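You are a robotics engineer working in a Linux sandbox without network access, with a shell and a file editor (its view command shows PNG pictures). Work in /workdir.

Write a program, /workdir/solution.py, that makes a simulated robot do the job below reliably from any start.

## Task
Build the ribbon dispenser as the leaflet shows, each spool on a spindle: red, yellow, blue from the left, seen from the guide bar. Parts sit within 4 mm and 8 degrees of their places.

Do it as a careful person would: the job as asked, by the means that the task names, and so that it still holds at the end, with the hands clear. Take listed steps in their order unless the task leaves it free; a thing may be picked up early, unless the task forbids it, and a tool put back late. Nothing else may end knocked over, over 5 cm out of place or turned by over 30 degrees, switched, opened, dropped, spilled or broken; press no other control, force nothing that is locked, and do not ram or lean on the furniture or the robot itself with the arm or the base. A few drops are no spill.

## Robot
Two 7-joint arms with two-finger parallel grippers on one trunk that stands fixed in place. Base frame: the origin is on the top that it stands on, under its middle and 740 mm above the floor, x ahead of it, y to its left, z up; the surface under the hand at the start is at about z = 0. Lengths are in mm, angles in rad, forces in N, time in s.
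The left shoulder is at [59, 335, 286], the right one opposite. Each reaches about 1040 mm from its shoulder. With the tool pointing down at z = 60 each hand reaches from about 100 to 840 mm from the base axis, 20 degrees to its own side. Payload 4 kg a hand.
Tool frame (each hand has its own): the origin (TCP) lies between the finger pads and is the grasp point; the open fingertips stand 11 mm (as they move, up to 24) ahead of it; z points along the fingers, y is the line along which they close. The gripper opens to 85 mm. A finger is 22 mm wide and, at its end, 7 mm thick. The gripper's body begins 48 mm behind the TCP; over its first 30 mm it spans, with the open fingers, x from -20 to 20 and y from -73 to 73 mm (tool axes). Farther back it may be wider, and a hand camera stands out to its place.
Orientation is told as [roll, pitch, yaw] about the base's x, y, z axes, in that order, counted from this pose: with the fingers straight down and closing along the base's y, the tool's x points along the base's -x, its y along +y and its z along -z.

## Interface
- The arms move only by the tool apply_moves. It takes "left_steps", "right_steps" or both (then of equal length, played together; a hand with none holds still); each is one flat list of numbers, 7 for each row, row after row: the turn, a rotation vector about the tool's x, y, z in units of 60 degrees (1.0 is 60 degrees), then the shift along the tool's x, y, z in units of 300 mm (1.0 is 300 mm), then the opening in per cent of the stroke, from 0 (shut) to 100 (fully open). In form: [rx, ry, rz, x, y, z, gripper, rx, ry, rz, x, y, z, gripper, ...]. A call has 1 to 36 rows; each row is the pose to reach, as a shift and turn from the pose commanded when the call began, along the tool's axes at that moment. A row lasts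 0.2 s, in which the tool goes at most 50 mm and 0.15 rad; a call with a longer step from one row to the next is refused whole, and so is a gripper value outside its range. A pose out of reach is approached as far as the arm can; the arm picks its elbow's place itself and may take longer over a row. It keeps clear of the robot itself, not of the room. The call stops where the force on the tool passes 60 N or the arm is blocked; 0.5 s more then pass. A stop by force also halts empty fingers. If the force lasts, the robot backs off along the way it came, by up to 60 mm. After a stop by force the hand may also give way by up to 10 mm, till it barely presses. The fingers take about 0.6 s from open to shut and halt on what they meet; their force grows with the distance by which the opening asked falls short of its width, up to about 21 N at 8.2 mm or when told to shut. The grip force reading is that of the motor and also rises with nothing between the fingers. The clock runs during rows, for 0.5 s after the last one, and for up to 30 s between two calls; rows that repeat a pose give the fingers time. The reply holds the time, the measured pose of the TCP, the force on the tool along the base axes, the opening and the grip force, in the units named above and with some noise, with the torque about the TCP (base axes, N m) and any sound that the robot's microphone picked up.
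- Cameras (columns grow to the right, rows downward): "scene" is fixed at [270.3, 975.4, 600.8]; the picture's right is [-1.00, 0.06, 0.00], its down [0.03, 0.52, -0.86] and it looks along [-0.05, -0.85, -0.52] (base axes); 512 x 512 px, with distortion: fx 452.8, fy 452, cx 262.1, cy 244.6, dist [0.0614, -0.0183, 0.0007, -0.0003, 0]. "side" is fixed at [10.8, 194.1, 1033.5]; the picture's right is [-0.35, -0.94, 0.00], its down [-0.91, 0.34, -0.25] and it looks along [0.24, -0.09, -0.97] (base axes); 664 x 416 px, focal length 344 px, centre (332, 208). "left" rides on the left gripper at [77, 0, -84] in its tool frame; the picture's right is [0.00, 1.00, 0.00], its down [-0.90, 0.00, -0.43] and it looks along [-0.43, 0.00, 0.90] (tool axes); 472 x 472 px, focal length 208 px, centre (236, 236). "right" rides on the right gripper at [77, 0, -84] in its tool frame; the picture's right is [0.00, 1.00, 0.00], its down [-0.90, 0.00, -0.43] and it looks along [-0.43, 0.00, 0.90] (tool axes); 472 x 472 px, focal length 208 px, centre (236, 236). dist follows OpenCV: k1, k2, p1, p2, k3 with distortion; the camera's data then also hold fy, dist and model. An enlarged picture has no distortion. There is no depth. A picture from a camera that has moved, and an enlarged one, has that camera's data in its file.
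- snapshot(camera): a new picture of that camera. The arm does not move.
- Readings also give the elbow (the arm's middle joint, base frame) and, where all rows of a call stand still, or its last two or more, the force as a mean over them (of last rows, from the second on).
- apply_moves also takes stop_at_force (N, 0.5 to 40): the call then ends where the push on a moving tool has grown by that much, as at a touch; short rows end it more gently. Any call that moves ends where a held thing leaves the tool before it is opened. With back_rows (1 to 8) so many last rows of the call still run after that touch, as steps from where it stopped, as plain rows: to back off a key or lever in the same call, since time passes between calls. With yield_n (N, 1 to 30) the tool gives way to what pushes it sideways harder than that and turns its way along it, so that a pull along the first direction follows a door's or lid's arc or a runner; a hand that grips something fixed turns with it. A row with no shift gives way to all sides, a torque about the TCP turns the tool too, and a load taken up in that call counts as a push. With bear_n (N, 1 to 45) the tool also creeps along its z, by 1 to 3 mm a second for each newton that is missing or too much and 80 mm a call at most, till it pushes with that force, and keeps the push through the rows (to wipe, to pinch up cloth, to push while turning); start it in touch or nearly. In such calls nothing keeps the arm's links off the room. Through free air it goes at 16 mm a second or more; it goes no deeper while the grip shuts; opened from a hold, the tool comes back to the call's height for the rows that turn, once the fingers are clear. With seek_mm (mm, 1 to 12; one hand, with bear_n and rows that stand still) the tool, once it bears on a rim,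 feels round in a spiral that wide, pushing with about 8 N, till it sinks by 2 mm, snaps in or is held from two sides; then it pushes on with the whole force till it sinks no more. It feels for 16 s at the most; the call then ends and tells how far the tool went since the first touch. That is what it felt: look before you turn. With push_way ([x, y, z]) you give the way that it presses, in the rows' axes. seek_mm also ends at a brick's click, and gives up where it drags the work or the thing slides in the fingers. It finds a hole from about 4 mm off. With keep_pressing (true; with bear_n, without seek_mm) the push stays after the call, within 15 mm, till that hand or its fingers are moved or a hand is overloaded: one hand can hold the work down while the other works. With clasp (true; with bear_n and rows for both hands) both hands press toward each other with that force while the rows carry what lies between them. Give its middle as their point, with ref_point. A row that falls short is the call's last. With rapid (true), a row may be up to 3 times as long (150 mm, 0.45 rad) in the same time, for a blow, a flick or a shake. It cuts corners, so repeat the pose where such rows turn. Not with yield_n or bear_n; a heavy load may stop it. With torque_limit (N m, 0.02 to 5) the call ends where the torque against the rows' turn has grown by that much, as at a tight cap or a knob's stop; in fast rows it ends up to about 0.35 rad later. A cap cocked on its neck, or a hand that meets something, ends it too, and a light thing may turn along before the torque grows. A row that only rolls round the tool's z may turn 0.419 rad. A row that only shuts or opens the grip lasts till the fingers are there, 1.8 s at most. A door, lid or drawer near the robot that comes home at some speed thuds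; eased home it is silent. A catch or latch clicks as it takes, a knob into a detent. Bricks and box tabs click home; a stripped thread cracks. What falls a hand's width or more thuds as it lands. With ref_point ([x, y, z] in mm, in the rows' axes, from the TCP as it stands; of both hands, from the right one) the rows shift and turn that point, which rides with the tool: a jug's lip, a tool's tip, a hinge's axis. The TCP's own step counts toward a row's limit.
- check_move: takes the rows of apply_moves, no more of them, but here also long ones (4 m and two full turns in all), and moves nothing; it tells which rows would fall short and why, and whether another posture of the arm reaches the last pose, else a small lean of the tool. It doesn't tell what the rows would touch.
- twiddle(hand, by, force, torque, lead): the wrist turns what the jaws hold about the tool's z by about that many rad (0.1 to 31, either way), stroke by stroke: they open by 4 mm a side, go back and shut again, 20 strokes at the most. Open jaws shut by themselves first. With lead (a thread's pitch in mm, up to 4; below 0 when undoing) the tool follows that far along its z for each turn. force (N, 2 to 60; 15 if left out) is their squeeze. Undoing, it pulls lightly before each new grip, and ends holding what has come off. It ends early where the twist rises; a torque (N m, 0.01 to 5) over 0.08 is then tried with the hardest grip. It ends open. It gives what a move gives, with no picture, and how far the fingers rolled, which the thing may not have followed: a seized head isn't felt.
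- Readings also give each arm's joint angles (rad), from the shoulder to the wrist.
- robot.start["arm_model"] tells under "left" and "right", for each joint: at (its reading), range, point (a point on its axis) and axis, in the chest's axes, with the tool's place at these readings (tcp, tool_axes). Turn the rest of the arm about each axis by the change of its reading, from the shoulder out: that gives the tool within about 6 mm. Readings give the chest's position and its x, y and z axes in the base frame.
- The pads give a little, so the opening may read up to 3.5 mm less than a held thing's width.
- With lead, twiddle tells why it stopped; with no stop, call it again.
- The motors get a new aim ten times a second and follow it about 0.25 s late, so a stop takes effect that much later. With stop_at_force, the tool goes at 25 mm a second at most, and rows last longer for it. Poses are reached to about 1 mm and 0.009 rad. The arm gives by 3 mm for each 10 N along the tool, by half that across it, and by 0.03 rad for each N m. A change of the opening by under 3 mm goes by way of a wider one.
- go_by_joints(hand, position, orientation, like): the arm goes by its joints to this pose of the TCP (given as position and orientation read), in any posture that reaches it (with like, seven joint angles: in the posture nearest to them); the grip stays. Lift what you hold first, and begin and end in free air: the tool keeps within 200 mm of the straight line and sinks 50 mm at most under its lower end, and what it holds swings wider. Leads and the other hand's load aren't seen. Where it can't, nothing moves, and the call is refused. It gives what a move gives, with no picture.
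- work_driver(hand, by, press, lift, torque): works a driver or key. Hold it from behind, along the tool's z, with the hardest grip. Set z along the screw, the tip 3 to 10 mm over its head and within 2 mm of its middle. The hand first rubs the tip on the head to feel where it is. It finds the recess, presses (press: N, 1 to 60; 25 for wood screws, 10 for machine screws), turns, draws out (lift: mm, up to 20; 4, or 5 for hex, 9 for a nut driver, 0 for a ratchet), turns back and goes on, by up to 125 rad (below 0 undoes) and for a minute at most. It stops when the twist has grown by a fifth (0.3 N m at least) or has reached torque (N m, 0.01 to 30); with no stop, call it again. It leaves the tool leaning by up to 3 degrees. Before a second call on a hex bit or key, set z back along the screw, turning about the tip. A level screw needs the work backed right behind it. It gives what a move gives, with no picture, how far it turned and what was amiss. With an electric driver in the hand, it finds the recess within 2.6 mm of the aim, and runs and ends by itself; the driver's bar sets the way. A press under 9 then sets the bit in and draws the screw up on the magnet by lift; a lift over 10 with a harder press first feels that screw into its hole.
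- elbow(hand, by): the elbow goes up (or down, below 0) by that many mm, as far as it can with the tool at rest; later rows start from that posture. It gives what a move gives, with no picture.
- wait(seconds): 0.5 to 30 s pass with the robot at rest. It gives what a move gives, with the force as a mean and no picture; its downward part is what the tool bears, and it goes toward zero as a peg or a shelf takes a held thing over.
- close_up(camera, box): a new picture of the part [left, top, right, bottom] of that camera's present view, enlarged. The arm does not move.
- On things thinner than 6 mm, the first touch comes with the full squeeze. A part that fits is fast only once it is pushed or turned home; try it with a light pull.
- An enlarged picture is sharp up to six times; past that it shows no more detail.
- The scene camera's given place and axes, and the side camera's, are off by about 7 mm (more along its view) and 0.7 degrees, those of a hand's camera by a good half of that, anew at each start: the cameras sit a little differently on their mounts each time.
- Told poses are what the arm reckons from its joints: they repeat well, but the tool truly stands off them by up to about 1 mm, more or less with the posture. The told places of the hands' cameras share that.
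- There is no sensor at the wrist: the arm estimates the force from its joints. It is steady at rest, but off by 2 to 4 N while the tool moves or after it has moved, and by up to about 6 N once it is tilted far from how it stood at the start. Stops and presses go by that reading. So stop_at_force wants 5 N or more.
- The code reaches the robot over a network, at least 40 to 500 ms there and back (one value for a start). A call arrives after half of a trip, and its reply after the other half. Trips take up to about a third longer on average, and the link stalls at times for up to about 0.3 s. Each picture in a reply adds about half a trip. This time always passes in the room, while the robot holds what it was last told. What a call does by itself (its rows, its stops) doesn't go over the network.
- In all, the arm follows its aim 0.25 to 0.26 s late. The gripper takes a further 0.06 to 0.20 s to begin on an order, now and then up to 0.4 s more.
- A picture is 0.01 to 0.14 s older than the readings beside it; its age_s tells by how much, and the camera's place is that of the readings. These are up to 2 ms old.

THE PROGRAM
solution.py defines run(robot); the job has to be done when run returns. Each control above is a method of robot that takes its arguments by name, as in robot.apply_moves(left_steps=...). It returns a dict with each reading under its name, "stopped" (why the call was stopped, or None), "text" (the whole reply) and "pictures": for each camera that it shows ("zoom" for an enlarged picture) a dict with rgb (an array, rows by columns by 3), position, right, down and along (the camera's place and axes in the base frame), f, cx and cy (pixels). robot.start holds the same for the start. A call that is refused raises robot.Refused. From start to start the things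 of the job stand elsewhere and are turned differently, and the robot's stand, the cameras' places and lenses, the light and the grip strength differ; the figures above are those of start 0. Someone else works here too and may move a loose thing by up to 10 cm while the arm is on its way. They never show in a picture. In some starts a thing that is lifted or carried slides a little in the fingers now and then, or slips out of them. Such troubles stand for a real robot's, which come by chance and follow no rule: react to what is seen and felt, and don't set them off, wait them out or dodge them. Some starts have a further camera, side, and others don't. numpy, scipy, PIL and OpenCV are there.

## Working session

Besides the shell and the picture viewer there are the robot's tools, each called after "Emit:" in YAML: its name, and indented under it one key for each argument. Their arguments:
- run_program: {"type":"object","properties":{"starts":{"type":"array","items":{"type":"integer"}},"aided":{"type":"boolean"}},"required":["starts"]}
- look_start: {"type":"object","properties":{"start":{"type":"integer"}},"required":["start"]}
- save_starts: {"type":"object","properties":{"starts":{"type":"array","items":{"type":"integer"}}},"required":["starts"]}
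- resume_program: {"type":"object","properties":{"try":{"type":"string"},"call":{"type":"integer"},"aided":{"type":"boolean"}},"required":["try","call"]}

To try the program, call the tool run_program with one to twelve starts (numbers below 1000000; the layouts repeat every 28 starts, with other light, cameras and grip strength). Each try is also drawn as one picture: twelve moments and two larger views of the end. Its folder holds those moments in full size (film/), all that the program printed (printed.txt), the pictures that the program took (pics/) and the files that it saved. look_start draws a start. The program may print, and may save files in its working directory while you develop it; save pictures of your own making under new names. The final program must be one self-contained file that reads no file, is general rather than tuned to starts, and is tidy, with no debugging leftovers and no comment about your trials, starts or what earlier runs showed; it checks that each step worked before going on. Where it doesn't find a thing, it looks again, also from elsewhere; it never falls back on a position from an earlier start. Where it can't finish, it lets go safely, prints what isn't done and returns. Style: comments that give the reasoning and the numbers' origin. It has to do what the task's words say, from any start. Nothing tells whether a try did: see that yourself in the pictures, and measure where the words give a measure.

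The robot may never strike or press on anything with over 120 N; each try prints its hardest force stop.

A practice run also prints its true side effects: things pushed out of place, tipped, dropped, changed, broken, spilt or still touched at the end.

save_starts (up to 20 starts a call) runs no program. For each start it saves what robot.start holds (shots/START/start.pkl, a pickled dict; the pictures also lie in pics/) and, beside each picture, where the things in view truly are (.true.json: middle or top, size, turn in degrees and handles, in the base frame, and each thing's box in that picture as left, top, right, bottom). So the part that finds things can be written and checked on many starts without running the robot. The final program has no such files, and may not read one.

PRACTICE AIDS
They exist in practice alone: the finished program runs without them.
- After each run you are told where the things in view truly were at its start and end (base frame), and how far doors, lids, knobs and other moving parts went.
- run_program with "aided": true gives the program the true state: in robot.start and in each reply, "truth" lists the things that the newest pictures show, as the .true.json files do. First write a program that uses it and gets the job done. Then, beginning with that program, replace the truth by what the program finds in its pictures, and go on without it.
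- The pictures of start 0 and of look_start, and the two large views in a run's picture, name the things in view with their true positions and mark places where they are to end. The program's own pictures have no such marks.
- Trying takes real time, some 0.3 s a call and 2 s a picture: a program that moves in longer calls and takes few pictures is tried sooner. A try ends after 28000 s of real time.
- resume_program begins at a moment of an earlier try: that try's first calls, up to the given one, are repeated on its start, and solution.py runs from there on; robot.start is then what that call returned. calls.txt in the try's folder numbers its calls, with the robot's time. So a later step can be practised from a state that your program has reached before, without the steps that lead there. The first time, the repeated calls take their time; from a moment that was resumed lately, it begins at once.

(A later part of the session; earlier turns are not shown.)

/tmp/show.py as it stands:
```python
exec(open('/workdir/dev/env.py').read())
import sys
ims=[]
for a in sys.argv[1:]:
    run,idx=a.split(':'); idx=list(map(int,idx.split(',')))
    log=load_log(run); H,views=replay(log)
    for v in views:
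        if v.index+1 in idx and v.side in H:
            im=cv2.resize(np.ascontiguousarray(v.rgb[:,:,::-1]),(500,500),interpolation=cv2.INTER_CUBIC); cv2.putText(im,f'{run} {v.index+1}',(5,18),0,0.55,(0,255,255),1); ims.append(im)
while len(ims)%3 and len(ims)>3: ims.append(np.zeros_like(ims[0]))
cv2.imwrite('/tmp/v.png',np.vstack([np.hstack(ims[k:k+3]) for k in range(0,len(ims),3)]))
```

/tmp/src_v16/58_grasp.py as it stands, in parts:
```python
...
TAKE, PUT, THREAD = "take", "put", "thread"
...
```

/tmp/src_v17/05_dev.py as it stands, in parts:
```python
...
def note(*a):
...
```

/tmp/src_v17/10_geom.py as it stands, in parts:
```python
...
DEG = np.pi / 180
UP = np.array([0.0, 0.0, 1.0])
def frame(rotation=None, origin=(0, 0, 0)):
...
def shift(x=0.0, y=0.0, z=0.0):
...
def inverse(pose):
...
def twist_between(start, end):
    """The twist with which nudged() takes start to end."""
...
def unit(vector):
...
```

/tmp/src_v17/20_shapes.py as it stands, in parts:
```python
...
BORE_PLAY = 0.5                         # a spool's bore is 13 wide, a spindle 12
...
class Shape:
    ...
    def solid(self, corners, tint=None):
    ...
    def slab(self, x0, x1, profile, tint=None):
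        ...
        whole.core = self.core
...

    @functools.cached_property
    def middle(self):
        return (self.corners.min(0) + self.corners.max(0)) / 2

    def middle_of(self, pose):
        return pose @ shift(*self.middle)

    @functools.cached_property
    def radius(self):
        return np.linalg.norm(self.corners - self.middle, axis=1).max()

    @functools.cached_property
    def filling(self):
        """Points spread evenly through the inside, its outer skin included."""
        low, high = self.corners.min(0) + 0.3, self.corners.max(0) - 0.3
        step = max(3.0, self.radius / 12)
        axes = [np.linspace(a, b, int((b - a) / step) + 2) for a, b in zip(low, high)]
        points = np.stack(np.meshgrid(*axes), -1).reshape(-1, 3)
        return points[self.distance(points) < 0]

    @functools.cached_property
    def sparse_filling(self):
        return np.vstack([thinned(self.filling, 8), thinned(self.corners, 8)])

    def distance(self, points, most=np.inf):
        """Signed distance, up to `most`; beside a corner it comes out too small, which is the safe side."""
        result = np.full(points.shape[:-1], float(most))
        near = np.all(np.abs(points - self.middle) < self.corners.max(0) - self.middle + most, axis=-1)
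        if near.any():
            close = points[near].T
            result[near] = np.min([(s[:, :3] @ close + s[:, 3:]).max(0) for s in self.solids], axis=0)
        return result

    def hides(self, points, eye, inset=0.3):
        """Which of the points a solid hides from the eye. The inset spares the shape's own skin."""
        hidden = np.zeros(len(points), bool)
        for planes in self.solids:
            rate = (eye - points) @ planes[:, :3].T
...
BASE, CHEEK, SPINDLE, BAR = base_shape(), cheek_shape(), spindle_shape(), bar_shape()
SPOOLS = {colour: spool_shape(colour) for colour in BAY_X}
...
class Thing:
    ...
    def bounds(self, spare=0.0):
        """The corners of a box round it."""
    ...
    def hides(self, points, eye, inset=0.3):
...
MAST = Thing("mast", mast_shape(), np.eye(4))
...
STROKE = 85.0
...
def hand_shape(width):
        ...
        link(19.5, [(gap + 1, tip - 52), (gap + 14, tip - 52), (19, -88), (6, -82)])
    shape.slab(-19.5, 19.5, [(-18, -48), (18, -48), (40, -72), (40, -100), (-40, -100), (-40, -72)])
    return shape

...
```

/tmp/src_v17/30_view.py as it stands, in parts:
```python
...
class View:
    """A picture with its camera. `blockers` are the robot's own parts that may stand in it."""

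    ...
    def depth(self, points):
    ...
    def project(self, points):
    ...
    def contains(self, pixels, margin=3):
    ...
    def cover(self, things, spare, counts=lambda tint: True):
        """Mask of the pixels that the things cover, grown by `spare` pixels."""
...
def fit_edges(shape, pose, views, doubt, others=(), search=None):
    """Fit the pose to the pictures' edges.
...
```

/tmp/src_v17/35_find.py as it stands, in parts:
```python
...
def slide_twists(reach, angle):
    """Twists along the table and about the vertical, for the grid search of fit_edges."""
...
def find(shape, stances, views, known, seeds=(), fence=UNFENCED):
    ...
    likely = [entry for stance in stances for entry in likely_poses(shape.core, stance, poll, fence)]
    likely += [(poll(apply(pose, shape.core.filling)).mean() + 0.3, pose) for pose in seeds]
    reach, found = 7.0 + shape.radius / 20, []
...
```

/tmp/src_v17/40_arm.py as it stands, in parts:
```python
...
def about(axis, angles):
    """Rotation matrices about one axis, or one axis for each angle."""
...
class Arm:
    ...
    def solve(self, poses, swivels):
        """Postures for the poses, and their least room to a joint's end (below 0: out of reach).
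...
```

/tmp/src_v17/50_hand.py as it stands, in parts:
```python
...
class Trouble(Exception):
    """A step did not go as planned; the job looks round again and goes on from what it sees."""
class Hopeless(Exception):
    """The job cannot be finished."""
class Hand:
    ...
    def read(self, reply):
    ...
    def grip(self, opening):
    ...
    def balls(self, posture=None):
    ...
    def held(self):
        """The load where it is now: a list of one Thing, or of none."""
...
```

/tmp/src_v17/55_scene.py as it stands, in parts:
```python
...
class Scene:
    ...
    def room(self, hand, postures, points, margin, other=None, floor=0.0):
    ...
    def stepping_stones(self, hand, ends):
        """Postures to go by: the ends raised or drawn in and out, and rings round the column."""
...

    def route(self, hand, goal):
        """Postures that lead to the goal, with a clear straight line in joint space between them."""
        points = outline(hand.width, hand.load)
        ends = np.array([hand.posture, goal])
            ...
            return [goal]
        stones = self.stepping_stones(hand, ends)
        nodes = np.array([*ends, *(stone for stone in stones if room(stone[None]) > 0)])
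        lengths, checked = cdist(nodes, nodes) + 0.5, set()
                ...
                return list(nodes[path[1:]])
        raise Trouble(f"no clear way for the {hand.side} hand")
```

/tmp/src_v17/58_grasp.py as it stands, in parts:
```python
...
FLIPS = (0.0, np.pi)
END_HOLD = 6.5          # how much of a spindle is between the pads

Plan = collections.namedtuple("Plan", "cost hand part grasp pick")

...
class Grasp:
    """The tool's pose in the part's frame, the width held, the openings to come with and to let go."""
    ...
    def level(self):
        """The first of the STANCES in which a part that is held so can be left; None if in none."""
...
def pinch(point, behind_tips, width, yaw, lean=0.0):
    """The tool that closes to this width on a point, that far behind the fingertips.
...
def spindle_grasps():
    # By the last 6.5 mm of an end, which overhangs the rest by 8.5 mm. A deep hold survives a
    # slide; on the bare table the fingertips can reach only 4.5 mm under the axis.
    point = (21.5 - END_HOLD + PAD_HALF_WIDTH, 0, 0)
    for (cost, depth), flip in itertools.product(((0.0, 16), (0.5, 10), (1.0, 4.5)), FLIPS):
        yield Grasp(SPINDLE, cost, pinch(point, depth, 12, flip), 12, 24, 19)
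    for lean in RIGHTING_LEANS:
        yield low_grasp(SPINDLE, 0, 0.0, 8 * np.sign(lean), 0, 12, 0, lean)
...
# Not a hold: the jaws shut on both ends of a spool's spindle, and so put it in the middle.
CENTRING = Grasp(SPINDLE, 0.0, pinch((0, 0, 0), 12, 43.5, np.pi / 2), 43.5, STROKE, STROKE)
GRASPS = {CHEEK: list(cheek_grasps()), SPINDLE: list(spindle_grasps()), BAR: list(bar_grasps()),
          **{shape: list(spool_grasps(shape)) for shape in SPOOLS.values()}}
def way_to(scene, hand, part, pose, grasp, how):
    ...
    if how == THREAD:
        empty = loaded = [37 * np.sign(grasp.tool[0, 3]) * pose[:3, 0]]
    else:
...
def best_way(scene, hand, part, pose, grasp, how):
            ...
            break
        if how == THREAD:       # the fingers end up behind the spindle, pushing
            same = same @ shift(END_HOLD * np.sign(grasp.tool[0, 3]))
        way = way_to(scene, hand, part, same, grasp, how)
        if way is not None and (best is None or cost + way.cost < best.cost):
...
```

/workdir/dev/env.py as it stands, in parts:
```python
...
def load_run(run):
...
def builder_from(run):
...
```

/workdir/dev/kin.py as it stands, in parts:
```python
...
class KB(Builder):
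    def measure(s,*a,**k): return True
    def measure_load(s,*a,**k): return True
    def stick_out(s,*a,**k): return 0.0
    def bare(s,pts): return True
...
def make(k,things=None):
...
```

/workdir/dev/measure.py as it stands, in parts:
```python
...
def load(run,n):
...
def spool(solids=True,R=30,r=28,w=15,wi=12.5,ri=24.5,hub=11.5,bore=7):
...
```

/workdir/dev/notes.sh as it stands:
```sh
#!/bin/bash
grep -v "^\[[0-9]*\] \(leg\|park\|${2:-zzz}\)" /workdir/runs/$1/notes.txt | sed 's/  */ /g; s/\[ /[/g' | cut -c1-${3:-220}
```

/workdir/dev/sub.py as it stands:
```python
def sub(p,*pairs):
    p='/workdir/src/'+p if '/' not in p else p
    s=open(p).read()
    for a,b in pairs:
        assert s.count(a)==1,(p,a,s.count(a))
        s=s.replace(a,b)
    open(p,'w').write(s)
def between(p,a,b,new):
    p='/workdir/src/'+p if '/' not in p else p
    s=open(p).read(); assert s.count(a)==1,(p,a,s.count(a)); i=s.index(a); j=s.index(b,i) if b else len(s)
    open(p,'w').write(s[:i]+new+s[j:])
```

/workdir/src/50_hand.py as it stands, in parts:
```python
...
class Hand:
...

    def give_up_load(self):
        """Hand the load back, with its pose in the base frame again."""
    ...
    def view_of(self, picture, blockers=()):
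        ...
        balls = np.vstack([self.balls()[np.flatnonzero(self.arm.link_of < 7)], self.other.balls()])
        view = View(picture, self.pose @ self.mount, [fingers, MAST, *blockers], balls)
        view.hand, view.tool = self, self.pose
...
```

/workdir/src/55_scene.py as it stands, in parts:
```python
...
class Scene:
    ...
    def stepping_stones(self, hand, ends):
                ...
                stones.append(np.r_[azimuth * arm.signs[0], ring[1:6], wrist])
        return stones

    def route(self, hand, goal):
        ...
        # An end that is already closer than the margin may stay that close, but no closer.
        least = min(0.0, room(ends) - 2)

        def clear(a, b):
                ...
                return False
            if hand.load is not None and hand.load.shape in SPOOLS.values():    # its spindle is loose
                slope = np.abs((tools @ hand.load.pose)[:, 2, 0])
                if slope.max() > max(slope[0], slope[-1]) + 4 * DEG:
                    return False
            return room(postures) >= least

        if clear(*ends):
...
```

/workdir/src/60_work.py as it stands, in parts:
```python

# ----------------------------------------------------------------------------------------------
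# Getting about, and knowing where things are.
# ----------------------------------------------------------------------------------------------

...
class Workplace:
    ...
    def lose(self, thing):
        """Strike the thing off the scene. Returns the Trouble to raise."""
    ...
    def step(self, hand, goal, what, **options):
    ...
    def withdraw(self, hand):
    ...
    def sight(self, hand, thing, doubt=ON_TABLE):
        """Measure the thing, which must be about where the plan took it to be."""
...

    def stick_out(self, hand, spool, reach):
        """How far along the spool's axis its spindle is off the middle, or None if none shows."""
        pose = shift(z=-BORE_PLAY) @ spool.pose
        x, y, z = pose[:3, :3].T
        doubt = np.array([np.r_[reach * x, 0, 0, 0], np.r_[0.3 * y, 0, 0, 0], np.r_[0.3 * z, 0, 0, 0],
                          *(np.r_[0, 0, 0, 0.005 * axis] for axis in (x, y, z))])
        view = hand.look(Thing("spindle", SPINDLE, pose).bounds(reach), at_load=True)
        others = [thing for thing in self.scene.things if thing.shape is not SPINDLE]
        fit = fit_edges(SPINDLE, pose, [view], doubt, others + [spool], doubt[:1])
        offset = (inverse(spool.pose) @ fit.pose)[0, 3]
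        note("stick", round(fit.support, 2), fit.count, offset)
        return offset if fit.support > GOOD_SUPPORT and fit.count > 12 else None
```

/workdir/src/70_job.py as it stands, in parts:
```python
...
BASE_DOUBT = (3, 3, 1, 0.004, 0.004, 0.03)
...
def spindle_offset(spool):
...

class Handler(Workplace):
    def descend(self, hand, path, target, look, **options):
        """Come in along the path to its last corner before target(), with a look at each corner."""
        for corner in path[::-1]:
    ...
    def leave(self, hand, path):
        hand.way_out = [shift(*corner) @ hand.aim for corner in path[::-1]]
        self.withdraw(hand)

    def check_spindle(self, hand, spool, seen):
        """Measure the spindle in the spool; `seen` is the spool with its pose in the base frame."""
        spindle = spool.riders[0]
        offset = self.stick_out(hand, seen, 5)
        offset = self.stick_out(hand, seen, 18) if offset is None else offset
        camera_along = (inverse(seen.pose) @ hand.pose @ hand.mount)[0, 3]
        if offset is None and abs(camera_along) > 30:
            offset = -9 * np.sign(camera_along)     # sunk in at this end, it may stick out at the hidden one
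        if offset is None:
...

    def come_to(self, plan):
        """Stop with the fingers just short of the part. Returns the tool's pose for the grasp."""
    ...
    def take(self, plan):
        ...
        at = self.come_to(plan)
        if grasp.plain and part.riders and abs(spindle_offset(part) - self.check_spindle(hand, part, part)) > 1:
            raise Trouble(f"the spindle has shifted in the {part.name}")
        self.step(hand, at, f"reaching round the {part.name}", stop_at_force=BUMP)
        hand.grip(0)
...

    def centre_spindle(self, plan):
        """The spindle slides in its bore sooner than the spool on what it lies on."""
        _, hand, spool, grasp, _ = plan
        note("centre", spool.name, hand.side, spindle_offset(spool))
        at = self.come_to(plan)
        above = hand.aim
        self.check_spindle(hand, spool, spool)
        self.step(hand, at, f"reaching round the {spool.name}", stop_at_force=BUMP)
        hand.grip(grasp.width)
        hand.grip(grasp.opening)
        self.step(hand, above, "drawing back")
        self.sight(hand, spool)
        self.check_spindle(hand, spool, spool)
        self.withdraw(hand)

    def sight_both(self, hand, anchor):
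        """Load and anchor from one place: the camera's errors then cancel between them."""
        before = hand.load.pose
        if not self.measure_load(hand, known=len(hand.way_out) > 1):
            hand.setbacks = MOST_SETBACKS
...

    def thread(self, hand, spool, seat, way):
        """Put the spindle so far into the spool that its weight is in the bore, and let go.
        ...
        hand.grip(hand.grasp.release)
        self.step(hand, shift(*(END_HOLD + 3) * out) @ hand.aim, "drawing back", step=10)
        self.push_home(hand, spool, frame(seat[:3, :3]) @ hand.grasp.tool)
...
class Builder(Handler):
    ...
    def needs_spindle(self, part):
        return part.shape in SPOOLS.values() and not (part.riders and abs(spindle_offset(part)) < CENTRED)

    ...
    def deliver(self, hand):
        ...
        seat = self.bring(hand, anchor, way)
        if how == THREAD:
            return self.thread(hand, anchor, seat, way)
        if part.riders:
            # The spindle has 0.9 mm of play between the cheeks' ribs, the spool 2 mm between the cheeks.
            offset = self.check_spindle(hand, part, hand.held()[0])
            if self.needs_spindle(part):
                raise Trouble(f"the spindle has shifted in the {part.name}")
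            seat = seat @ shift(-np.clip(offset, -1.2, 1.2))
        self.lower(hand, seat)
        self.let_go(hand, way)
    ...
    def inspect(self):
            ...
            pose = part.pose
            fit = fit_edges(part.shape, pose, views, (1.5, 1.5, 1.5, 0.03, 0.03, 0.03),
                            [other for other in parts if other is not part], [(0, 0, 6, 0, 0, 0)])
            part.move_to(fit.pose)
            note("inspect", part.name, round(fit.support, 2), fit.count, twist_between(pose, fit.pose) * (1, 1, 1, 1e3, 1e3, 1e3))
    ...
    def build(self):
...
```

```bash
cd /workdir; cat > /tmp/e4.py <<'EOF'
exec(open('/workdir/dev/sub.py').read())
sub('src/20_shapes.py',
('''    shape.slab(-19.5, 19.5, [(-18, -48), (18, -48), (40, -72), (40, -100), (-40, -100), (-40, -72)])
''','''    shape.solid([(x * side, y * end, z) for side in (-1, 1) for end in (-1, 1)
                 for x, y, z in ((7, 18, -48), (19.5, 24, -54), (19.5, 40, -72), (19.5, 40, -100))])
'''))
between('src/30_view.py','''    @functools.cached_property
    def blocked(self):''','''    @functools.cached_property
    def smooth(self):''','''    @functools.cached_property
    def handled(self):
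        """Mask of the pixels that the fingers and their load cover, with 1.5 mm to spare."""
        return self.cover(self.blockers, int(self.f / 120 * 1.5))

    @functools.cached_property
    def blocked(self):
        """Mask of the pixels in which any part of the robot may show."""
        mask = (self.handled | self.cover([MAST], 2)).astype(np.uint8)
        for ball in self.balls:
            away = np.linalg.norm(ball[:3] - self.eye)
            if self.depth(ball[:3]) > ball[3]:
                axis = (ball[:3] - self.eye) / away
                u = unit(np.cross(axis, self.camera[:3, 0] + 0.1))
                angle = np.arange(12)[:, None] * np.pi / 6
                rim = ball[:3] + 1.12 * ball[3] * (np.cos(angle) * u + np.sin(angle) * np.cross(axis, u))
                cv2.fillConvexPoly(mask, np.clip(self.project(rim), -2e4, 2e4).astype(np.int32), 1)
        return mask > 0

    def behind_robot(self, points):
        """Which of the points have the mast or an arm before them."""
        rays, centres = points - self.eye, self.balls[:, :3] - self.eye
        share = np.clip(rays @ centres.T / (rays ** 2).sum(1, keepdims=True), 0, 1)
        passing = np.linalg.norm(share[..., None] * rays[:, None] - centres, axis=2)
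        return (passing < 1.05 * self.balls[:, 3]).any(1) | MAST.hides(points, self.eye, -2)

    def open_at(self, points):
        """Pixels of the points, and which of them are in the picture and clear of the robot."""
        pixels = self.project(points)
        seen = self.contains(pixels)
        column, row = pixels[seen].round().astype(int).T
        hidden, doubtful = self.handled[row, column], self.blocked[row, column]
        hidden[doubtful] |= self.behind_robot(points[seen][doubtful])
        seen[seen] = ~hidden
        return pixels, seen

''')
sub('src/30_view.py',
('''`blockers` are the robot's own parts that may stand in it."""''','''`blockers` are the fingers and their load, `balls` the arms."""'''))
sub('src/50_hand.py',('[fingers, MAST, *blockers]','[fingers, *blockers]'))
sub('src/35_find.py',('.mean() + 0.3, pose)','.mean() + 0.5, pose)'))
between('src/60_work.py','''    def stick_out(self''',None,'''    def stick_out(self, hand, spool, reach):
        """How far along the spool's axis its spindle is off the middle, or None if none shows."""
        pose = shift(z=-BORE_PLAY) @ spool.pose
        x, y, z = pose[:3, :3].T
        doubt = np.array([np.r_[2 * x, 0, 0, 0], np.r_[0.3 * y, 0, 0, 0], np.r_[0.3 * z, 0, 0, 0],
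                          *(np.r_[0, 0, 0, 0.005 * axis] for axis in (x, y, z))])
        view = hand.look(Thing("spindle", SPINDLE, pose).bounds(reach + 2), at_load=True)
        others = [thing for thing in self.scene.things if thing.shape is not SPINDLE] + [spool]
        # Which of its edges are hidden in the bore depends on the answer, so it takes many starts.
        fits = [fit_edges(SPINDLE, pose @ shift(start), [view], doubt, others, doubt[:1])
                for start in np.arange(-reach, reach + 1, 3.0)]
        fit = max(fits, key=lambda fit: fit.support * fit.count / (fit.count + 15))
        offset = (inverse(spool.pose) @ fit.pose)[0, 3]
        note("stick", round(fit.support, 2), fit.count, offset)
        return offset if fit.support > 0.75 and fit.count > 25 else None
''')
sub('src/70_job.py',
('self.stick_out(hand, seen, 5)','self.stick_out(hand, seen, 3)'),
('self.stick_out(hand, seen, 18)','self.stick_out(hand, seen, 21)'),
('''            fit = fit_edges(part.shape, pose, views, (1.5, 1.5, 1.5, 0.03, 0.03, 0.03),
                            [other for other in parts if other is not part], [(0, 0, 6, 0, 0, 0)])
''','''            others = [other for other in parts if other is not part]
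            fit, raised = (fit_edges(part.shape, shift(z=height) @ pose, views, (1.5, 1.5, 1.5, 0.03, 0.03, 0.03),
                                     others, [(0, 0, height, 0, 0, 0)]) for height in (0, 4))
            fit = raised if raised.support > fit.support + 0.04 else fit
'''))
sub('src/55_scene.py',
('''        return stones
''','''        if hand.load is None or not hand.load.riders:
            return stones
        # A loose spindle creeps out of a bore that slopes by 12 degrees, so the spool is kept level.
        tools = arm.tools(np.array([*stones, *np.linspace(*ends, 9)[1:-1]]))
        bores = (tools @ hand.load.pose)[:, :3, 0]
        tools[:, :3, :3] = about(unit(np.cross(UP, bores)), np.arcsin(bores[:, 2])[:, None]) @ tools[:, :3, :3]
        stones, slack = arm.solve(tools, np.zeros(len(tools)))
        return list(stones[slack > 0])
'''.replace('np.arcsin(bores[:, 2])[:, None]','np.arcsin(bores[:, 2])')),
('''            if hand.load is not None and hand.load.shape in SPOOLS.values():    # its spindle is loose
                slope = np.abs((tools @ hand.load.pose)[:, 2, 0])
                if slope.max() > max(slope[0], slope[-1]) + 4 * DEG:
                    return False
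            return room(postures) >= least
''','''            return hand.bore_slope(postures) <= steepest and room(postures) >= least
'''),
('''        least = min(0.0, room(ends) - 2)
''','''        least, steepest = min(0.0, room(ends) - 2), hand.bore_slope(ends) + 4 * DEG
'''))
sub('src/50_hand.py',
('''    def give_up_load(self):''','''    def bore_slope(self, postures):
        """The most that a held spool with a spindle in it slopes in these postures."""
        if self.load is None or not self.load.riders:
            return 0.0
        return np.abs((self.arm.tools(postures) @ self.load.pose)[:, 2, 0]).max()

    def give_up_load(self):'''))
EOF
python3 /tmp/e4.py; sed -i 's/balls=np.vstack(\[H\[.left.\].balls(),H\[.right.\].balls()\]),blockers=\[MAST\]/balls=np.vstack([H["left"].balls(),H["right"].balls()])/' dev/env.py
cat > /tmp/t5.py <<'EOF'
exec(open('/workdir/dev/env.py').read())
b=np.array([[0.9,0.1,0.3]]); b=unit(b); print(about(unit(np.cross(UP,b)),np.arcsin(b[:,2]))[0]@b[0])
class FH:
    def look(s,*a,**k): return s.v
for run,cases in (('017_start4',[(335,None),(357,'blue spool')]),):
    log,st,H,views,things=load_run(run); B=builder_from(run)
    for idx,name in cases:
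        v=[v for v in views if v.index+1==idx][0]; h=FH(); h.v=v
        if name: sp=[t for t in things if t.name==name][0]
        else:
            cands=[fit_edges(SPOOLS['blue'],v.tool@inverse(g.tool),[v],(2,2,2,.02,.02,.02)) for g in GRASPS[SPOOLS['blue']] if g.plain]
            f=max(cands,key=lambda f:f.support); sp=Thing('s',SPOOLS['blue'],f.pose); print(f.support)
        B.scene.things=[]; t=time.process_time(); B.stick_out(h,sp,21); print(time.process_time()-t)
# camera behind
for run,idxs,nm in (('017_start20',(151,175,228),'red spool'),('017_start2',(148,172),'red spool')):
    log,st,H,views,things=load_run(run); sp=[t for t in things if t.name==nm][0]
    for v in views:
        if v.index+1 in idxs:
            f=fit_edges(sp.shape,sp.pose,[v],BASE_DOUBT,[],slide_twists(5,.15)); print(run,f.support,f.count,twist_between(sp.pose,f.pose))
EOF
python3 /tmp/t5.py
```

```text
[ 0.99  0.11 -0.  ]
0.8883647798742138
stick 0.91 100 -10.56
0.11753983999999984
stick 0.77 61 -10.34
0.13350233Traceback (most recent call last):
  File "/tmp/t5.py", line 16, in <module>
    log,st,H,views,things=load_run(run); sp=[t for t in things if t.name==nm][0]
                                            ~~~~~~~~~~~~~~~~~~~~~~~~~~~~~~~~~^^^
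IndexError: list index out of range
```

```bash
cd /workdir; cat > /tmp/e5.py <<'EOF'
exec(open('/workdir/dev/sub.py').read())
between('src/60_work.py','''    def stick_out(self''',None,'''    def stick_out(self, hand, spool):
        """How far along the spool's axis its spindle is off the middle, as seen from one end."""
        pose = shift(z=-BORE_PLAY) @ spool.pose
        x, y, z = pose[:3, :3].T
        doubt = np.array([np.r_[2 * x, 0, 0, 0], np.r_[0.3 * y, 0, 0, 0], np.r_[0.3 * z, 0, 0, 0],
                          *(np.r_[0, 0, 0, 0.005 * axis] for axis in (x, y, z))])
        end = np.sign((inverse(pose) @ hand.pose @ hand.mount)[0, 3])
        view = hand.look(Thing("spindle", SPINDLE, pose @ shift(14 * end)).bounds(10), at_load=True)
        others = [thing for thing in self.scene.things if thing.shape is not SPINDLE] + [spool]
        # Which of its edges are hidden in the bore depends on the answer, so it takes many starts.
        fits = [fit_edges(SPINDLE, pose @ shift(start * end), [view], doubt, others, doubt[:1])
                for start in range(-3, 22, 3)]
        fit = max(fits, key=lambda fit: fit.support * fit.count / (fit.count + 15))
        note("stick", round(fit.support, 2), fit.count, (inverse(spool.pose) @ fit.pose)[0, 3], [round(float(f.support), 2) for f in fits])
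        if fit.support < 0.72 or fit.count < 25:
            return -9 * end     # sunk in at this end, it may stick out at the hidden one
        return (inverse(spool.pose) @ fit.pose)[0, 3]
''')
between('src/70_job.py','''    def check_spindle(self''','''    def come_to(self''','''    def check_spindle(self, hand, spool, seen):
        """Measure the spindle in the spool; `seen` is the spool with its pose in the base frame."""
        was_centred = is_centred(spool)
        spool.riders[0].pose = spool.pose @ shift(self.stick_out(hand, seen))
        if was_centred and not is_centred(spool):
            raise Trouble(f"the spindle has shifted in the {spool.name}")

''')
sub('src/70_job.py',
('''

class Handler(Workplace):''','''

def is_centred(spool):
    return bool(spool.riders) and abs(spindle_offset(spool)) < CENTRED


class Handler(Workplace):'''),
('''        if grasp.plain and part.riders and abs(spindle_offset(part) - self.check_spindle(hand, part, part)) > 1:
            raise Trouble(f"the spindle has shifted in the {part.name}")
''','''        if grasp.plain and part.riders:
            self.check_spindle(hand, part, part)
'''),
('''            offset = self.check_spindle(hand, part, hand.held()[0])
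            if self.needs_spindle(part):
                raise Trouble(f"the spindle has shifted in the {part.name}")
            seat = seat @ shift(-np.clip(offset, -1.2, 1.2))
''','''            self.check_spindle(hand, part, hand.held()[0])
            seat = seat @ shift(-np.clip(spindle_offset(part), -1.2, 1.2))
'''),
('''SPOOLS.values() and not (part.riders and abs(spindle_offset(part)) < CENTRED)''','''SPOOLS.values() and not is_centred(part)'''))
between('src/70_job.py','''    def centre_spindle(self''','''    def sight_both(self''','''    def centre_spindle(self, plan):
        """Pinch the spindle's ends: it slides in its bore sooner than the spool on what it lies on."""
        _, hand, spool, grasp, _ = plan
        note("centre", spool.name, hand.side, spindle_offset(spool), plan.cost)
        spindle, at = spool.riders[0], self.come_to(plan)
        above = hand.aim
        self.step(hand, at, f"reaching round the {spool.name}", stop_at_force=BUMP)
        hand.grip(grasp.width - 8)
        felt = hand.width > grasp.width - 5
        note("pinch", hand.width)
        hand.grip(grasp.opening)
        self.step(hand, above, "drawing back")
        self.sight(hand, spool)
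        spindle.pose = spool.pose @ shift((inverse(spool.pose) @ at)[0, 3])
        if not felt:
            raise self.lose(spindle)
        self.withdraw(hand)

''')
between('src/70_job.py','''        self.step(hand, shift(*(END_HOLD + 3) * out)''','''

# ------''','''        self.withdraw(hand)
''')
sub('src/70_job.py',('def thread(self, hand, spool, seat, way):','def thread(self, hand, spool, seat, way):'))
sub('src/58_grasp.py',
('pinch((0, 0, 0), 12, 43.5, np.pi / 2), 43.5, STROKE, STROKE)','pinch((0, 0, 0), 12, 43, np.pi / 2), 43, STROKE, STROKE)'),
('''    for (cost, depth), flip in itertools.product(((0.0, 16), (0.5, 10), (1.0, 4.5)), FLIPS):
        yield Grasp(SPINDLE, cost, pinch(point, depth, 12, flip), 12, 24, 19)
''','''    for (cost, depth), flip in itertools.product(((0.0, 16), (0.5, 10), (1.0, 4.5)), FLIPS):
        yield Grasp(SPINDLE, cost, pinch(point, depth, 12, flip), 12, 24, 19, plain=not flip)
'''),
('''    # slide; on the bare table the fingertips can reach only 4.5 mm under the axis.
''','''    # slide; on the bare table the fingertips can reach only 4.5 mm under the axis. For threading
    # the spindle has to point to the camera's side, or the fingers would hide the spool.
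'''),
('''        if how == THREAD:       # the fingers end up behind the spindle, pushing
            same = same @ shift(END_HOLD * np.sign(grasp.tool[0, 3]))
''','''        if how == THREAD:
            same = same @ shift(LEFT_OUT * np.sign(grasp.tool[0, 3]))
'''),
('''        empty = loaded = [37 * np.sign''','''        empty = loaded = [(43.5 - LEFT_OUT) * np.sign'''),
('''END_HOLD = 6.5          # how much of a spindle is between the pads
''','''END_HOLD = 6.5          # how much of a spindle is between the pads
LEFT_OUT = 11.0         # threaded to this far from the middle, its weight is within the bore
'''))
EOF
python3 /tmp/e5.py; sed -n '/def thread/,/^# ---/p' src/70_job.py; sed -i 's/    def stick_out(s,\*a,\*\*k): return 0.0/    def stick_out(s,h,seen): return 0.0\n    def centre_spindle(s,plan):\n        s.out.append("C%s%.0f(%.1f)"%(plan.hand.side[0].upper(),slant_of(plan.pick.at)\/DEG,plan.cost)); plan.hand.expect=43; g=plan.hand.grip; plan.hand.grip=lambda o: g(max(o,43)); Builder.centre_spindle(s,plan); del plan.hand.grip/' dev/kin.py; export OMP_NUM_THREADS=1; (timeout 560 python3 dev/kin.py 0 1 2 3 4 5 6 7 8 9 10 11 12 13 > /tmp/k1.txt 2>&1 &  timeout 560 python3 dev/kin.py 14 15 16 17 18 19 20 21 22 23 24 25 26 27 > /tmp/k2.txt 2>&1; wait); cat /tmp/k1.txt /tmp/k2.txt | sed 's/che[LR][0-9]*([0-9.]*) //g' | cut -c1-330
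```

```text
    def thread(self, hand, spool, seat, way):
        """Put the spindle so far into the spool that its weight is in the bore, and let go.

        The spool slides on its rails at a touch, most of all where the spindle lifts it. So the
        spindle goes in a little low, in short stages, with a look at the spool after each.
        """
        start, low = spool.pose, 0.2
        out = start[:3, 0] * np.sign(start[:3, 0] @ way.loaded[0])
        home = start @ frame(seat[:3, :3]) @ inverse(hand.load.pose)

        def pushed():
            return (start[:3, 3] - spool.pose[:3, 3]) @ out

        def to_go():
            return (hand.held()[0].pose[:3, 3] - spool.pose[:3, 3]) @ out

        self.step(hand, shift(*40 * out - low * UP) @ home, "lining up", rest=1)
        while to_go() > 14:
            before = pushed()
            goal = shift(*(max(to_go() - 9.5, 12) - before) * out - low * UP) @ home
            self.step(hand, goal, "threading", step=3, stop_at_force=TOUCH, rest=2)
            if not self.measure(hand, spool, BASE_DOUBT, 10):
                raise self.lose(spool)
            note("thread", to_go(), pushed(), self.miss(hand, spool, np.eye(4)), hand.force)
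            if pushed() > 8:
                raise Trouble(f"the spindle does not go into the {spool.name}")
            low += 0.3 * (pushed() - before > 3)
        spool.riders = [hand.give_up_load()]
        self.put_in(spool.riders[0])
        hand.grip(hand.grasp.release)
        self.withdraw(hand)


# ----------------------------------------------------------------------------------------------
0 ok 13s legs 35 ['5.19', '4.23'] spiL0(0.3) CL0(0.0) redL0(0.0) spiL0(0.0) CL0(0.0) yelL0(0.0) spiL0(0.0) CL0(0.0) bluL0(0.0) barL0(0.8)
1 ok 21s legs 39 ['6.13', '6.36'] spiL0(0.3) CL0(0.0) redL0(0.3) spiL0(0.0) CL0(0.0) yelL0(0.7) spiL0(0.3) CL12(0.4) bluL12(1.1) barL0(0.8)
2 ok 49s legs 37 ['7.84', '8.27'] spiR0(1.3) redR0(1.4) spiR0(0.1) CL0(0.0) yelL0(0.0) spiL12(5.2) CL0(0.0) bluL0(0.3) barL0(0.8)
3 ok 22s legs 34 ['4.54', '4.76'] spiR0(0.0) CL0(0.0) redL0(0.0) spiL0(0.0) CL0(0.0) yelL0(0.0) spiL0(0.0) CL0(0.0) bluL0(0.0) barL0(0.8)
4 ok 28s legs 35 ['9.1', '9.29'] spiL0(0.4) CL12(0.5) redL13(1.9) spiL0(0.0) CL0(0.0) yelL0(0.7) spiL0(1.0) CL36(1.3) bluR17(2.4) barR0(0.8)
5 ok 29s legs 41 ['107.72', '8.59'] spiL0(0.3) CL0(0.0) redL0(1.0) spiL0(0.0) CL0(0.0) yelL0(1.0) spiL12(0.4) CL0(0.0) bluL0(0.9) barR0(1.1)
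6 ok 6s legs 42 ['3.35', '3.35'] spiR0(0.0) CL0(0.0) redL0(0.0) spiL0(0.0) CR0(0.0) yelR0(0.0) spiL0(0.3) CL0(0.0) bluL0(0.0) barL0(0.8)
7 ok 10s legs 40 ['3.9', '3.9'] spiR0(0.3) CR0(0.0) redR0(0.0) spiR0(0.0) CL0(0.0) yelL0(0.0) spiR0(0.3) CR0(0.0) bluR0(0.0) barR0(0.8)
8 ok 11s legs 40 ['4.02', '4.02'] spiR0(0.0) CL0(0.0) redL0(0.0) spiL0(0.0) CR0(0.0) yelR0(0.0) spiL0(0.3) CL0(0.0) bluL0(0.0) barL0(0.8)
9 ok 14s legs 39 ['6.72', '6.14'] spiL0(0.5) CL6(0.2) redL0(1.0) spiL0(0.0) CL0(0.0) yelL0(0.4) spiR0(0.6) CL20(0.8) bluL20(1.8) barR0(1.2)
10 ok 33s legs 40 ['9.89', '9.08'] spiL0(0.5) CL12(0.4) redL6(1.1) spiL0(0.0) CL0(0.0) yelL0(0.4) spiL0(1.4) CL28(1.0) bluL28(2.3) barR0(1.1)
11 ok 38s legs 40 ['10.64', '11.09'] spiR0(0.2) CL12(0.4) redL6(1.6) spiL0(0.0) CL0(0.0) yelL0(0.5) spiL0(1.0) CL28(1.1) bluL28(2.3) barR0(1.1)
Trouble: no clear way for the left hand.
Trouble: no clear way for the left hand.
Traceback (most recent call last):
  File "/workdir/dev/kin.py", line 46, in <module>
    try: b.build(); r='ok'
         ~~~~~~~^^
  File "/workdir/src/70_job.py", line 465, in build
    if self.act():
       ~~~~~~~~^^
  File "/workdir/src/70_job.py", line 448, in act
    self.look_again(min(self.hands, key=Hand.parked).pose[:3, 3])
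    ~~~~~~~~~~~~~~~^^^^^^^^^^^^^^^^^^^^^^^^^^^^^^^^^^^^^^^^^^^^^^
  File "/workdir/src/60_work.py", line 289, in look_again
    self.review(near)
    ~~~~~~~~~~~^^^^^^
  File "/workdir/src/60_work.py", line 280, in review
    fit = fit_edges(thing.shape, thing.pose, self.views, ON_TABLE, self.others(thing),
  File "/workdir/src/30_view.py", line 211, in fit_edges
    traces = traces_at(reach, 3, 6.0)
  File "/workdir/src/30_view.py", line 204, in traces_at
    for view in views if view.depth(middle) > 40]
                         ^^^^^^^^^^
AttributeError: 'NoneType' object has no attribute 'depth'
14 ok 36s legs 38 ['12.22', '12.64'] spiL0(1.0) CL20(1.3) redL17(2.9) spiL0(0.2) CL6(0.2) yelL6(1.0) spiL0(1.5) CL45(2.1) bluL30(3.8) barR0(1.3)
15 ok 9s legs 34 ['3.91', '4.17'] spiL0(0.3) CL0(0.0) redL0(0.4) spiL0(0.0) CL0(0.0) yelL0(0.0) spiL0(0.0) CL0(0.0) bluL0(0.0) barL0(0.8)
16 ok 22s legs 41 ['4.78', '5.3'] spiR0(0.2) CL6(0.2) redL0(0.3) spiR0(0.3) CL0(0.0) yelL0(0.0) spiR0(2.7) bluR12(1.4) barL0(1.1)
17 ok 99s legs 38 ['12.32', '10.71'] spiL0(0.3) CL0(0.0) redL0(0.5) spiL0(0.0) CL0(0.0) yelL0(1.3) spiL0(0.2) CL6(0.3) bluL6(2.0) barR0(1.1)
18 ok 8s legs 37 ['4.17', '3.91'] spiL0(0.0) CR0(0.0) redR0(0.0) spiR0(0.0) CL0(0.0) yelL0(0.0) spiR0(0.3) CR0(0.0) bluR6(0.3) barR0(0.8)
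19 ok 18s legs 42 ['6.05', '5.66'] spiR0(0.3) CR0(0.0) redR0(0.0) spiR0(0.0) CL0(0.0) yelL0(0.2) spiR0(0.7) CR20(0.7) bluR20(1.3) barL0(1.1)
20 ok 66s legs 47 ['10.11', '9.37'] spiL0(0.6) CL6(0.2) redL0(1.9) spiL0(0.0) CL0(0.0) yelL0(1.0) spiL0(0.5) CL28(1.0) bluL28(1.8) barR0(1.4)
21 ok 12s legs 35 ['5.38', '6.4'] spiL0(0.3) CL0(0.0) redL0(0.2) spiL0(0.0) CL0(0.0) yelL0(0.4) spiL12(0.7) CL12(0.5) bluL12(1.3) barL0(0.8)
22 ok 6s legs 40 ['3.07', '3.07'] spiR0(0.0) CL0(0.0) redL0(0.0) spiL0(0.0) CR0(0.0) yelR0(0.0) spiR6(0.2) CL0(0.0) bluL0(0.0) barL0(0.8)
23 ok 6s legs 35 ['2.89', '2.68'] spiL0(0.0) CL0(0.0) redL0(0.0) spiL0(0.0) CL0(0.0) yelL0(0.0) spiL0(0.1) CL0(0.0) bluL0(0.0) barR0(1.1)
24 ok 11s legs 36 ['3.41', '3.41'] spiL0(0.0) CL0(0.0) redL0(0.0) spiL0(0.0) CL0(0.0) yelL0(0.0) spiR0(0.3) CR0(0.0) bluR0(0.0) barR0(0.8)
25 ok 20s legs 38 ['13.07', '13.07'] spiR0(0.3) CR0(0.0) redR0(0.0) spiR0(0.0) CL0(0.0) yelL0(0.0) spiR0(0.8) CR20(1.1) bluR28(2.1) barR0(0.8)
26 ok 29s legs 44 ['6.42', '5.54'] spiL0(0.3) CL0(0.0) redL0(1.0) spiL0(0.0) CL0(0.0) yelL0(0.7) spiL0(0.0) CL0(0.0) bluL0(0.0) barR0(1.1)
27 ok 6s legs 31 ['2.68', '3.84'] spiL0(0.0) CL0(0.0) redL0(0.0) spiL0(0.0) CL0(0.0) yelL0(0.0) spiL0(0.0) CL0(0.0) bluL0(0.0) barL0(0.8)
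```

```bash
cd /workdir; cat > /tmp/e6.py <<'EOF'
exec(open('/workdir/dev/sub.py').read())
sub('src/70_job.py',
('''        hand.grip(hand.grasp.release)
        self.withdraw(hand)


# ----''','''        hand.grip(hand.grasp.release)
        self.step(hand, shift(*(END_HOLD + 3) * out) @ hand.aim, "drawing back", step=10)
        self.push_home(hand, spool, frame(seat[:3, :3]) @ hand.grasp.tool)

    def push_home(self, hand, spool, tool):
        """Push the loose spindle to the middle with shut fingers; `tool` would hold it there."""
        side = np.sign(tool[0, 3])
        hand.grip(0)
        for _ in range(3):
            goal = spool.pose @ shift((END_HOLD + 0.7) * side) @ tool      # it coasts the last 0.7 mm
            self.step(hand, goal, "pushing the spindle home", step=3, stop_at_force=TOUCH, rest=2)
            if not self.measure(hand, spool, BASE_DOUBT, 6):
                raise self.lose(spool)
            self.check_spindle(hand, spool, spool)
            if spindle_offset(spool) * side < 1:
                break
        self.withdraw(hand)


# ----'''.replace("      # it coasts the last 0.7 mm","      # shut, the pads reach 0.7 mm farther")))
sub('src/58_grasp.py',
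('''        if how == THREAD:
            same = same @ shift(LEFT_OUT * np.sign(grasp.tool[0, 3]))
''','''        if how == THREAD:       # the fingers end up behind the spindle, pushing
            same = same @ shift(END_HOLD * np.sign(grasp.tool[0, 3]))
'''),
('''[(43.5 - LEFT_OUT) * np.sign''','''[37 * np.sign'''),
('''LEFT_OUT = 11.0         # threaded to this far from the middle, its weight is within the bore
''',''))
sub('src/70_job.py',("      # shut, the pads reach 0.7 mm farther","     # 0.7 mm: it tends to go too far"))
EOF
python3 /tmp/e6.py; cat > /tmp/t6.py <<'EOF'
exec(open('/workdir/dev/kin.py').read().split("if __name__")[0])
VERBOSE[0]=False
_r=Scene.route
def route(s,hand,goal):
    try:
        legs=_r(s,hand,goal)
        if hand.load is not None and hand.load.riders: print(hand.load.name,len(legs),np.degrees(hand.bore_slope(np.vstack([np.linspace(a,b,9) for a,b in zip([hand.posture]+legs,legs)]))).round(1))
        return legs
    except Trouble:
        print('NO WAY',hand.load and hand.load.name,hand.posture,goal,hand.arm.tools(np.array([hand.posture,goal]))[:,:3,3],np.degrees(hand.bore_slope(np.array([hand.posture,goal]))),len(s.stepping_stones(hand,np.array([hand.posture,goal])))); raise Hopeless('x')
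Scene.route=route
for k in map(int,sys.argv[1:]):
    b=make(k)
    try: b.build()
    except Hopeless as e: print(e)
    print(k,b.out[4:])
EOF
OMP_NUM_THREADS=1 python3 /tmp/t6.py 12 4 14
```

```text
red spool 1 0.0
yellow spool 1 0.0
blue spool 3 3.8
12 ['spiR0(0.3)', 'redR0(0.0)', 'spiR0(0.0)', 'yelL0(0.5)', 'spiR0(1.0)', 'bluR30(3.2)', 'barR0(0.8)']
red spool 1 0.4
yellow spool 1 0.5
blue spool 2 1.8
4 ['spiL0(0.4)', 'redL13(1.9)', 'spiL0(0.0)', 'yelL0(0.7)', 'spiL0(1.0)', 'bluR17(2.4)', 'barR0(0.8)']
red spool 1 0.6
yellow spool 1 0.2
blue spool 1 0.2
14 ['spiL0(1.0)', 'redL17(2.9)', 'spiL0(0.2)', 'yelL6(1.0)', 'spiL0(1.6)', 'bluL30(3.8)', 'barR0(1.3)']
```

```bash
cd /workdir; cat > /tmp/e7.py <<'EOF'
exec(open('/workdir/dev/sub.py').read())
sub('src/55_scene.py',
('''        stones, slack = arm.solve(tools, np.zeros(len(tools)))
        return list(stones[slack > 0])
''','''        level, slack = arm.solve(tools, np.zeros(len(tools)))
        return stones + list(level[slack > 0])
'''),
('''    def route(self, hand, goal):
        """Postures that lead to the goal, with a clear straight line in joint space between them."""
''','''    def route(self, hand, goal, tilt=4 * DEG):
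        """Postures that lead to the goal, with a clear straight line in joint space between them.

        On the way a spool may tilt by so much more than at the ends.
        """
'''),
('hand.bore_slope(ends) + 4 * DEG','hand.bore_slope(ends) + tilt'),
('''        stones = self.stepping_stones(hand, ends)
''','''        stones = [stone for stone in self.stepping_stones(hand, ends) if hand.bore_slope(stone[None]) < steepest]
'''),
('''        raise Trouble(f"no clear way''','''        if hand.load is not None and hand.load.riders and tilt < 10 * DEG:
            return self.route(hand, goal, 2 * tilt)
        raise Trouble(f"no clear way'''))
EOF
python3 /tmp/e7.py; for s in 1 5; do echo == $s;  bash dev/notes.sh 017_start$s 'review\|load free\|locate' 130 | grep -B7 -A7 'bar is not'; done;  bash dev/notes.sh 017_start14 'review\|load free\|locate' 130 | grep -B9 -A12 'does not go'
```

```text
== 1
[368] stick 0.92 139 -0.77
[370] lower None [-0.02 0.34 -0.41] [2.3 2.2 0.2]
[375] measure base 0.91 962 [0.16 0.13 0.08 0.75 -0.21 0.57]
[375] seated blue spool 0.87 261 [-0.15 0.27 -0.01 -4.45 -2.23 -2.39]
[375] take bar left 0.8 0.58 0.5
[378] measure bar 0.96 404 [0.22 0.11 -0.09 -0.35 0.83 -0.08]
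[380] measure bar 0.18 411 [0.01 -0.6 -0.01 0.04 -0.19 4.9 ]
[380] TROUBLE the bar is not where it should be
[398] verify bar 0.86 1063 [357.55 323.88 10.82] [1.07 -6.53 1.13 -1.73 -2.19 1.62]
[398] take bar left 1.29 0.12 0.5
[401] measure bar 0.97 401 [-0.19 0.4 -0.59 1.93 0.09 -2.34]
[403] measure bar 0.99 412 [0.21 0.14 0.15 0.08 -4.56 -0.23]
[405] width 7.9 [0.44 -0.73 -0.34 0. 0. 0. ]
[410] load bar 0.93 240 [-0.21 0.22 1.66 -0.05 -13.27 2.71]
[411] measure base 0.96 634 [0.36 0.22 0.23 1.4 0.16 -0.59]
== 5
[605] stick 0.89 138 -0.08
[607] lower None [-0.18 0.06 -0.31] [-0.4 1. 4.4]
[612] measure base 0.86 1018 [-0.39 0.07 0.04 1.18 0.99 0.28]
[612] seated blue spool 0.84 238 [-0.44 -0.5 -0.1 1.07 -0.96 0.13]
[612] take bar right 1.1 0.5 0.5
[617] measure bar 0.97 410 [-0.27 -0.93 -0.81 1.52 -0.32 0.5 ]
[619] measure bar 0.17 428 [0.13 2.05 -0.01 0. -0.01 13.43]
[619] TROUBLE the bar is not where it should be
[637] verify bar 0.92 1096 [248.21 60.38 9.94] [0.07 -0.01 0.22 0.16 0.27 -1.35]
[637] take bar right 1.28 0.12 0.5
[640] measure bar 0.97 416 [0.04 -0.44 -0.75 1.5 -2.2 0.87]
[642] measure bar 0.94 426 [0.03 -0.22 -0.03 -0.81 -5.31 -1.84]
[644] width 7.9 [-0.11 -0.07 0.09 0. 0. 0. ]
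[649] load bar 0.92 185 [0.06 -0.11 -0.91 -0.7 -0.49 0.38]
[650] measure base 0.94 678 [0.24 0.04 -0.05 0.33 -2.4 -0.94]
[167] measure cheek 0.96 419 [0.26 -0.27 -0.21 -1.44 -0.9 1.84]
[169] width 14. [-0.01 0.11 0.09 0. -0. -0. ]
[174] load cheek 0.97 233 [-0.13 -0.05 -0.21 3.72 -0.66 1.24]
[175] measure base 0.95 1060 [-0.37 0.02 0.18 0.11 -1.79 -0.75]
[177] load cheek 0.98 232 [0.05 0. -0.05 0. -0.04 0.17]
[178] measure base 0.96 936 [-0.32 0.09 -0.5 -1.29 1.79 1.63]
[180] lower stopped in row 5 (right hand): the force on the tool changed by as much as was asked; the commanded pose now lies on t
[181] load cheek 0.89 237 [0.09 -0.01 0.06 0.23 -2.37 -0.05]
[182] seek stopped in row 2 (right hand): it sank and bears again, or is held from two sides; the commanded pose is now the measur
[182] TROUBLE the cheek does not go into its place
[188] load cheek 0.92 247 [-7.1 -0.09 -1.02 0.39 -143.58 3.86]
[188] TROUBLE the cheek has slid in the fingers
[199] load cheek 0.95 243 [-0.05 -0.01 -0.03 0.11 -0.47 -0.09]
[200] measure base 0.94 1103 [0.17 0. 0.6 1.71 -1.12 -1.87]
[202] load cheek 0.95 242 [0.02 -0. -0.03 0.04 0.04 -0.03]
[203] measure base 0.92 977 [0.08 -0.03 -0.66 -0.81 0.4 2.58]
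[205] lower None [0.11 0.15 0.58] [-2. -0.7 3.4]
[210] measure base 0.94 1198 [-0.02 0.21 0.6 2.43 -0.91 -3.23]
[210] seated cheek 0.91 218 [-0.31 -0.14 0.01 1.27 1.93 2.63]
[210] take spindle left 1. 0.06 0.
[216] measure spindle 0.9 232 [0.43 -0.82 0.73 1.35 -0.88 2.83]
[218] measure spindle 0.96 302 [-0.03 -0.07 -0.15 0.61 -0.4 -1.25]
```

```bash
cd /workdir; grep '^\[18[02]\] \(lower\|seek\)' runs/017_start14/notes.txt | sed 's/  */ /g' | rev | cut -c1-70 | rev; grep '^\[1[67].\] take\|^\[15.\] take' runs/017_start14/notes.txt; grep -h ' lower ' runs/01[57]_*/notes.txt | sed 's/stopped.*\(\[[^]]*\] \[[^]]*\]\)$/STOP \1/; s/  */ /g' | grep STOP | cut -c1-90;  grep -h ' lower ' runs/01[57]_*/notes.txt | wc -l; python3 - <<'EOF'
import pickle
log=pickle.load(open('/workdir/runs/017_start14/log.pkl','rb'))
for k in (178,179,181): 
    n,kw,rep=log[k]; print(k,n,{a:b for a,b in kw.items() if 'steps' not in a},rep['text'][:420].replace('\n',' | '))
EOF
python3 /tmp/show.py 017_start14:178,181,188
```

```text
[162] take cheek right 0.73 6.01 0.
[54] lower STOP [-0.02 -0.64 5.07] [-1. 0.8 0.3]
[170] lower STOP [0.22 0.17 0.07] [-1.2 0.4 2.2]
[54] lower STOP [-0.11 -0.11 0.39] [-0.6 -1. 2.8]
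[105] lower STOP [0.41 0.29 0.43] [0.3 0.8 3.8]
[121] lower STOP [-0.27 -0.66 0.6 ] [ 0. -1.1 4.8]
[86] lower STOP [-0.09 -0.14 10.8 ] [ 0.9 -0.5 -0.1]
[103] lower STOP [-0.4 -0.23 11.96] [ 0.7 -0.4 1.1]
[147] lower STOP [-0.01 -0.66 0.13] [ 0.8 -0.1 1.1]
[174] lower STOP [ 0.25 -0.19 11.81] [-0.1 -0.6 0.6]
[99] lower STOP [-0.01 -0.45 11.53] [0.2 0.8 0.6]
[131] lower STOP [-0.13 -0.58 11.28] [0.5 1.2 0.1]
[104] lower STOP [ 0.29 -0.05 0.28] [-0.1 0.4 1.4]
[127] lower STOP [-0.14 0.54 -0.03] [0.7 0.3 1.4]
[180] lower STOP [-0.02 -0.48 11.23] [-0.3 -0.7 2.1]
[127] lower STOP [ 0.47 -0.61 10.54] [ 2.7 -0.6 -1.8]
[54] lower STOP [0.31 0.1 0.14] [-0.9 0.4 -0.3]
[81] lower STOP [0.3 0.7 0.41] [-1.5 -0.5 2.5]
[104] lower STOP [-0.2 0.23 0.27] [-1.4 0.4 2. ]
[102] lower STOP [0.19 0.04 0.15] [1.7 0.5 0. ]
[134] lower STOP [-0.19 0.12 0.6 ] [0.4 0.5 3.5]
[187] lower STOP [ 0.06 0.1 11.62] [-1.7 -1.5 1. ]
[215] lower STOP [-0.19 -0.25 0.67] [-1.2 -1.5 0.7]
109
178 apply_moves {} time_s: 456.4 | left_position: [277.3, 545.4, 665.1] | left_orientation: [0.424, -0.222, -0.332] | left_contact_force: [-1.7, 1.3, -0.2] | left_ft_torque: [-0.23, -0.21, -0.41] | left_width: 23.0 | left_grasp_force: 0.0 | left_joint angles: [-0.702, -0.105, 0.059, 0.826, 0.019, 1.946, -2.084] | left_elbow: [23.1, 305.9, 704.1] | right_position: [72.0, 183.3, 99.9] | right_orientation: [0.002, -0.099, 1.091] | right_contact_force: [-1.5, 0
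179 apply_moves {'stop_at_force': 8.0} time_s: 457.9 | left_position: [277.4, 545.4, 665.1] | left_orientation: [0.424, -0.222, -0.332] | left_contact_force: [-1.8, 1.1, 0.1] | left_ft_torque: [-0.2, -0.26, -0.48] | left_width: 23.0 | left_grasp_force: 0.0 | left_joint angles: [-0.702, -0.105, 0.059, 0.826, 0.019, 1.946, -2.084] | left_elbow: [23.1, 305.9, 704.1] | right_position: [72.1, 183.8, 90.7] | right_orientation: [0.002, -0.099, 1.091] | right_contact_force: [-0.3, -0.
181 apply_moves {'bear_n': 10, 'seek_mm': 3, 'push_way': [0.09883836273068002, -0.001990205675547578, 0.9951015109696537]} time_s: 460.7 | left_position: [277.3, 545.4, 665.1] | left_orientation: [0.424, -0.222, -0.332] | left_contact_force: [-1.6, 1.8, 0.6] | left_mean force: [-1.76, 1.3, 0.39] | left_ft_torque: [-0.29, -0.28, -0.51] | left_width: 23.0 | left_grasp_force: 0.0 | left_joint angles: [-0.702, -0.105, 0.059, 0.826, 0.019, 1.946, -2.084] | left_elbow: [23.1, 305.9, 704.1] | right_position: [70.2, 180.1, 84.2] | right_orientation: [0.004, -0.105, 1bash: rev: command not found
bash: rev: command not found
```

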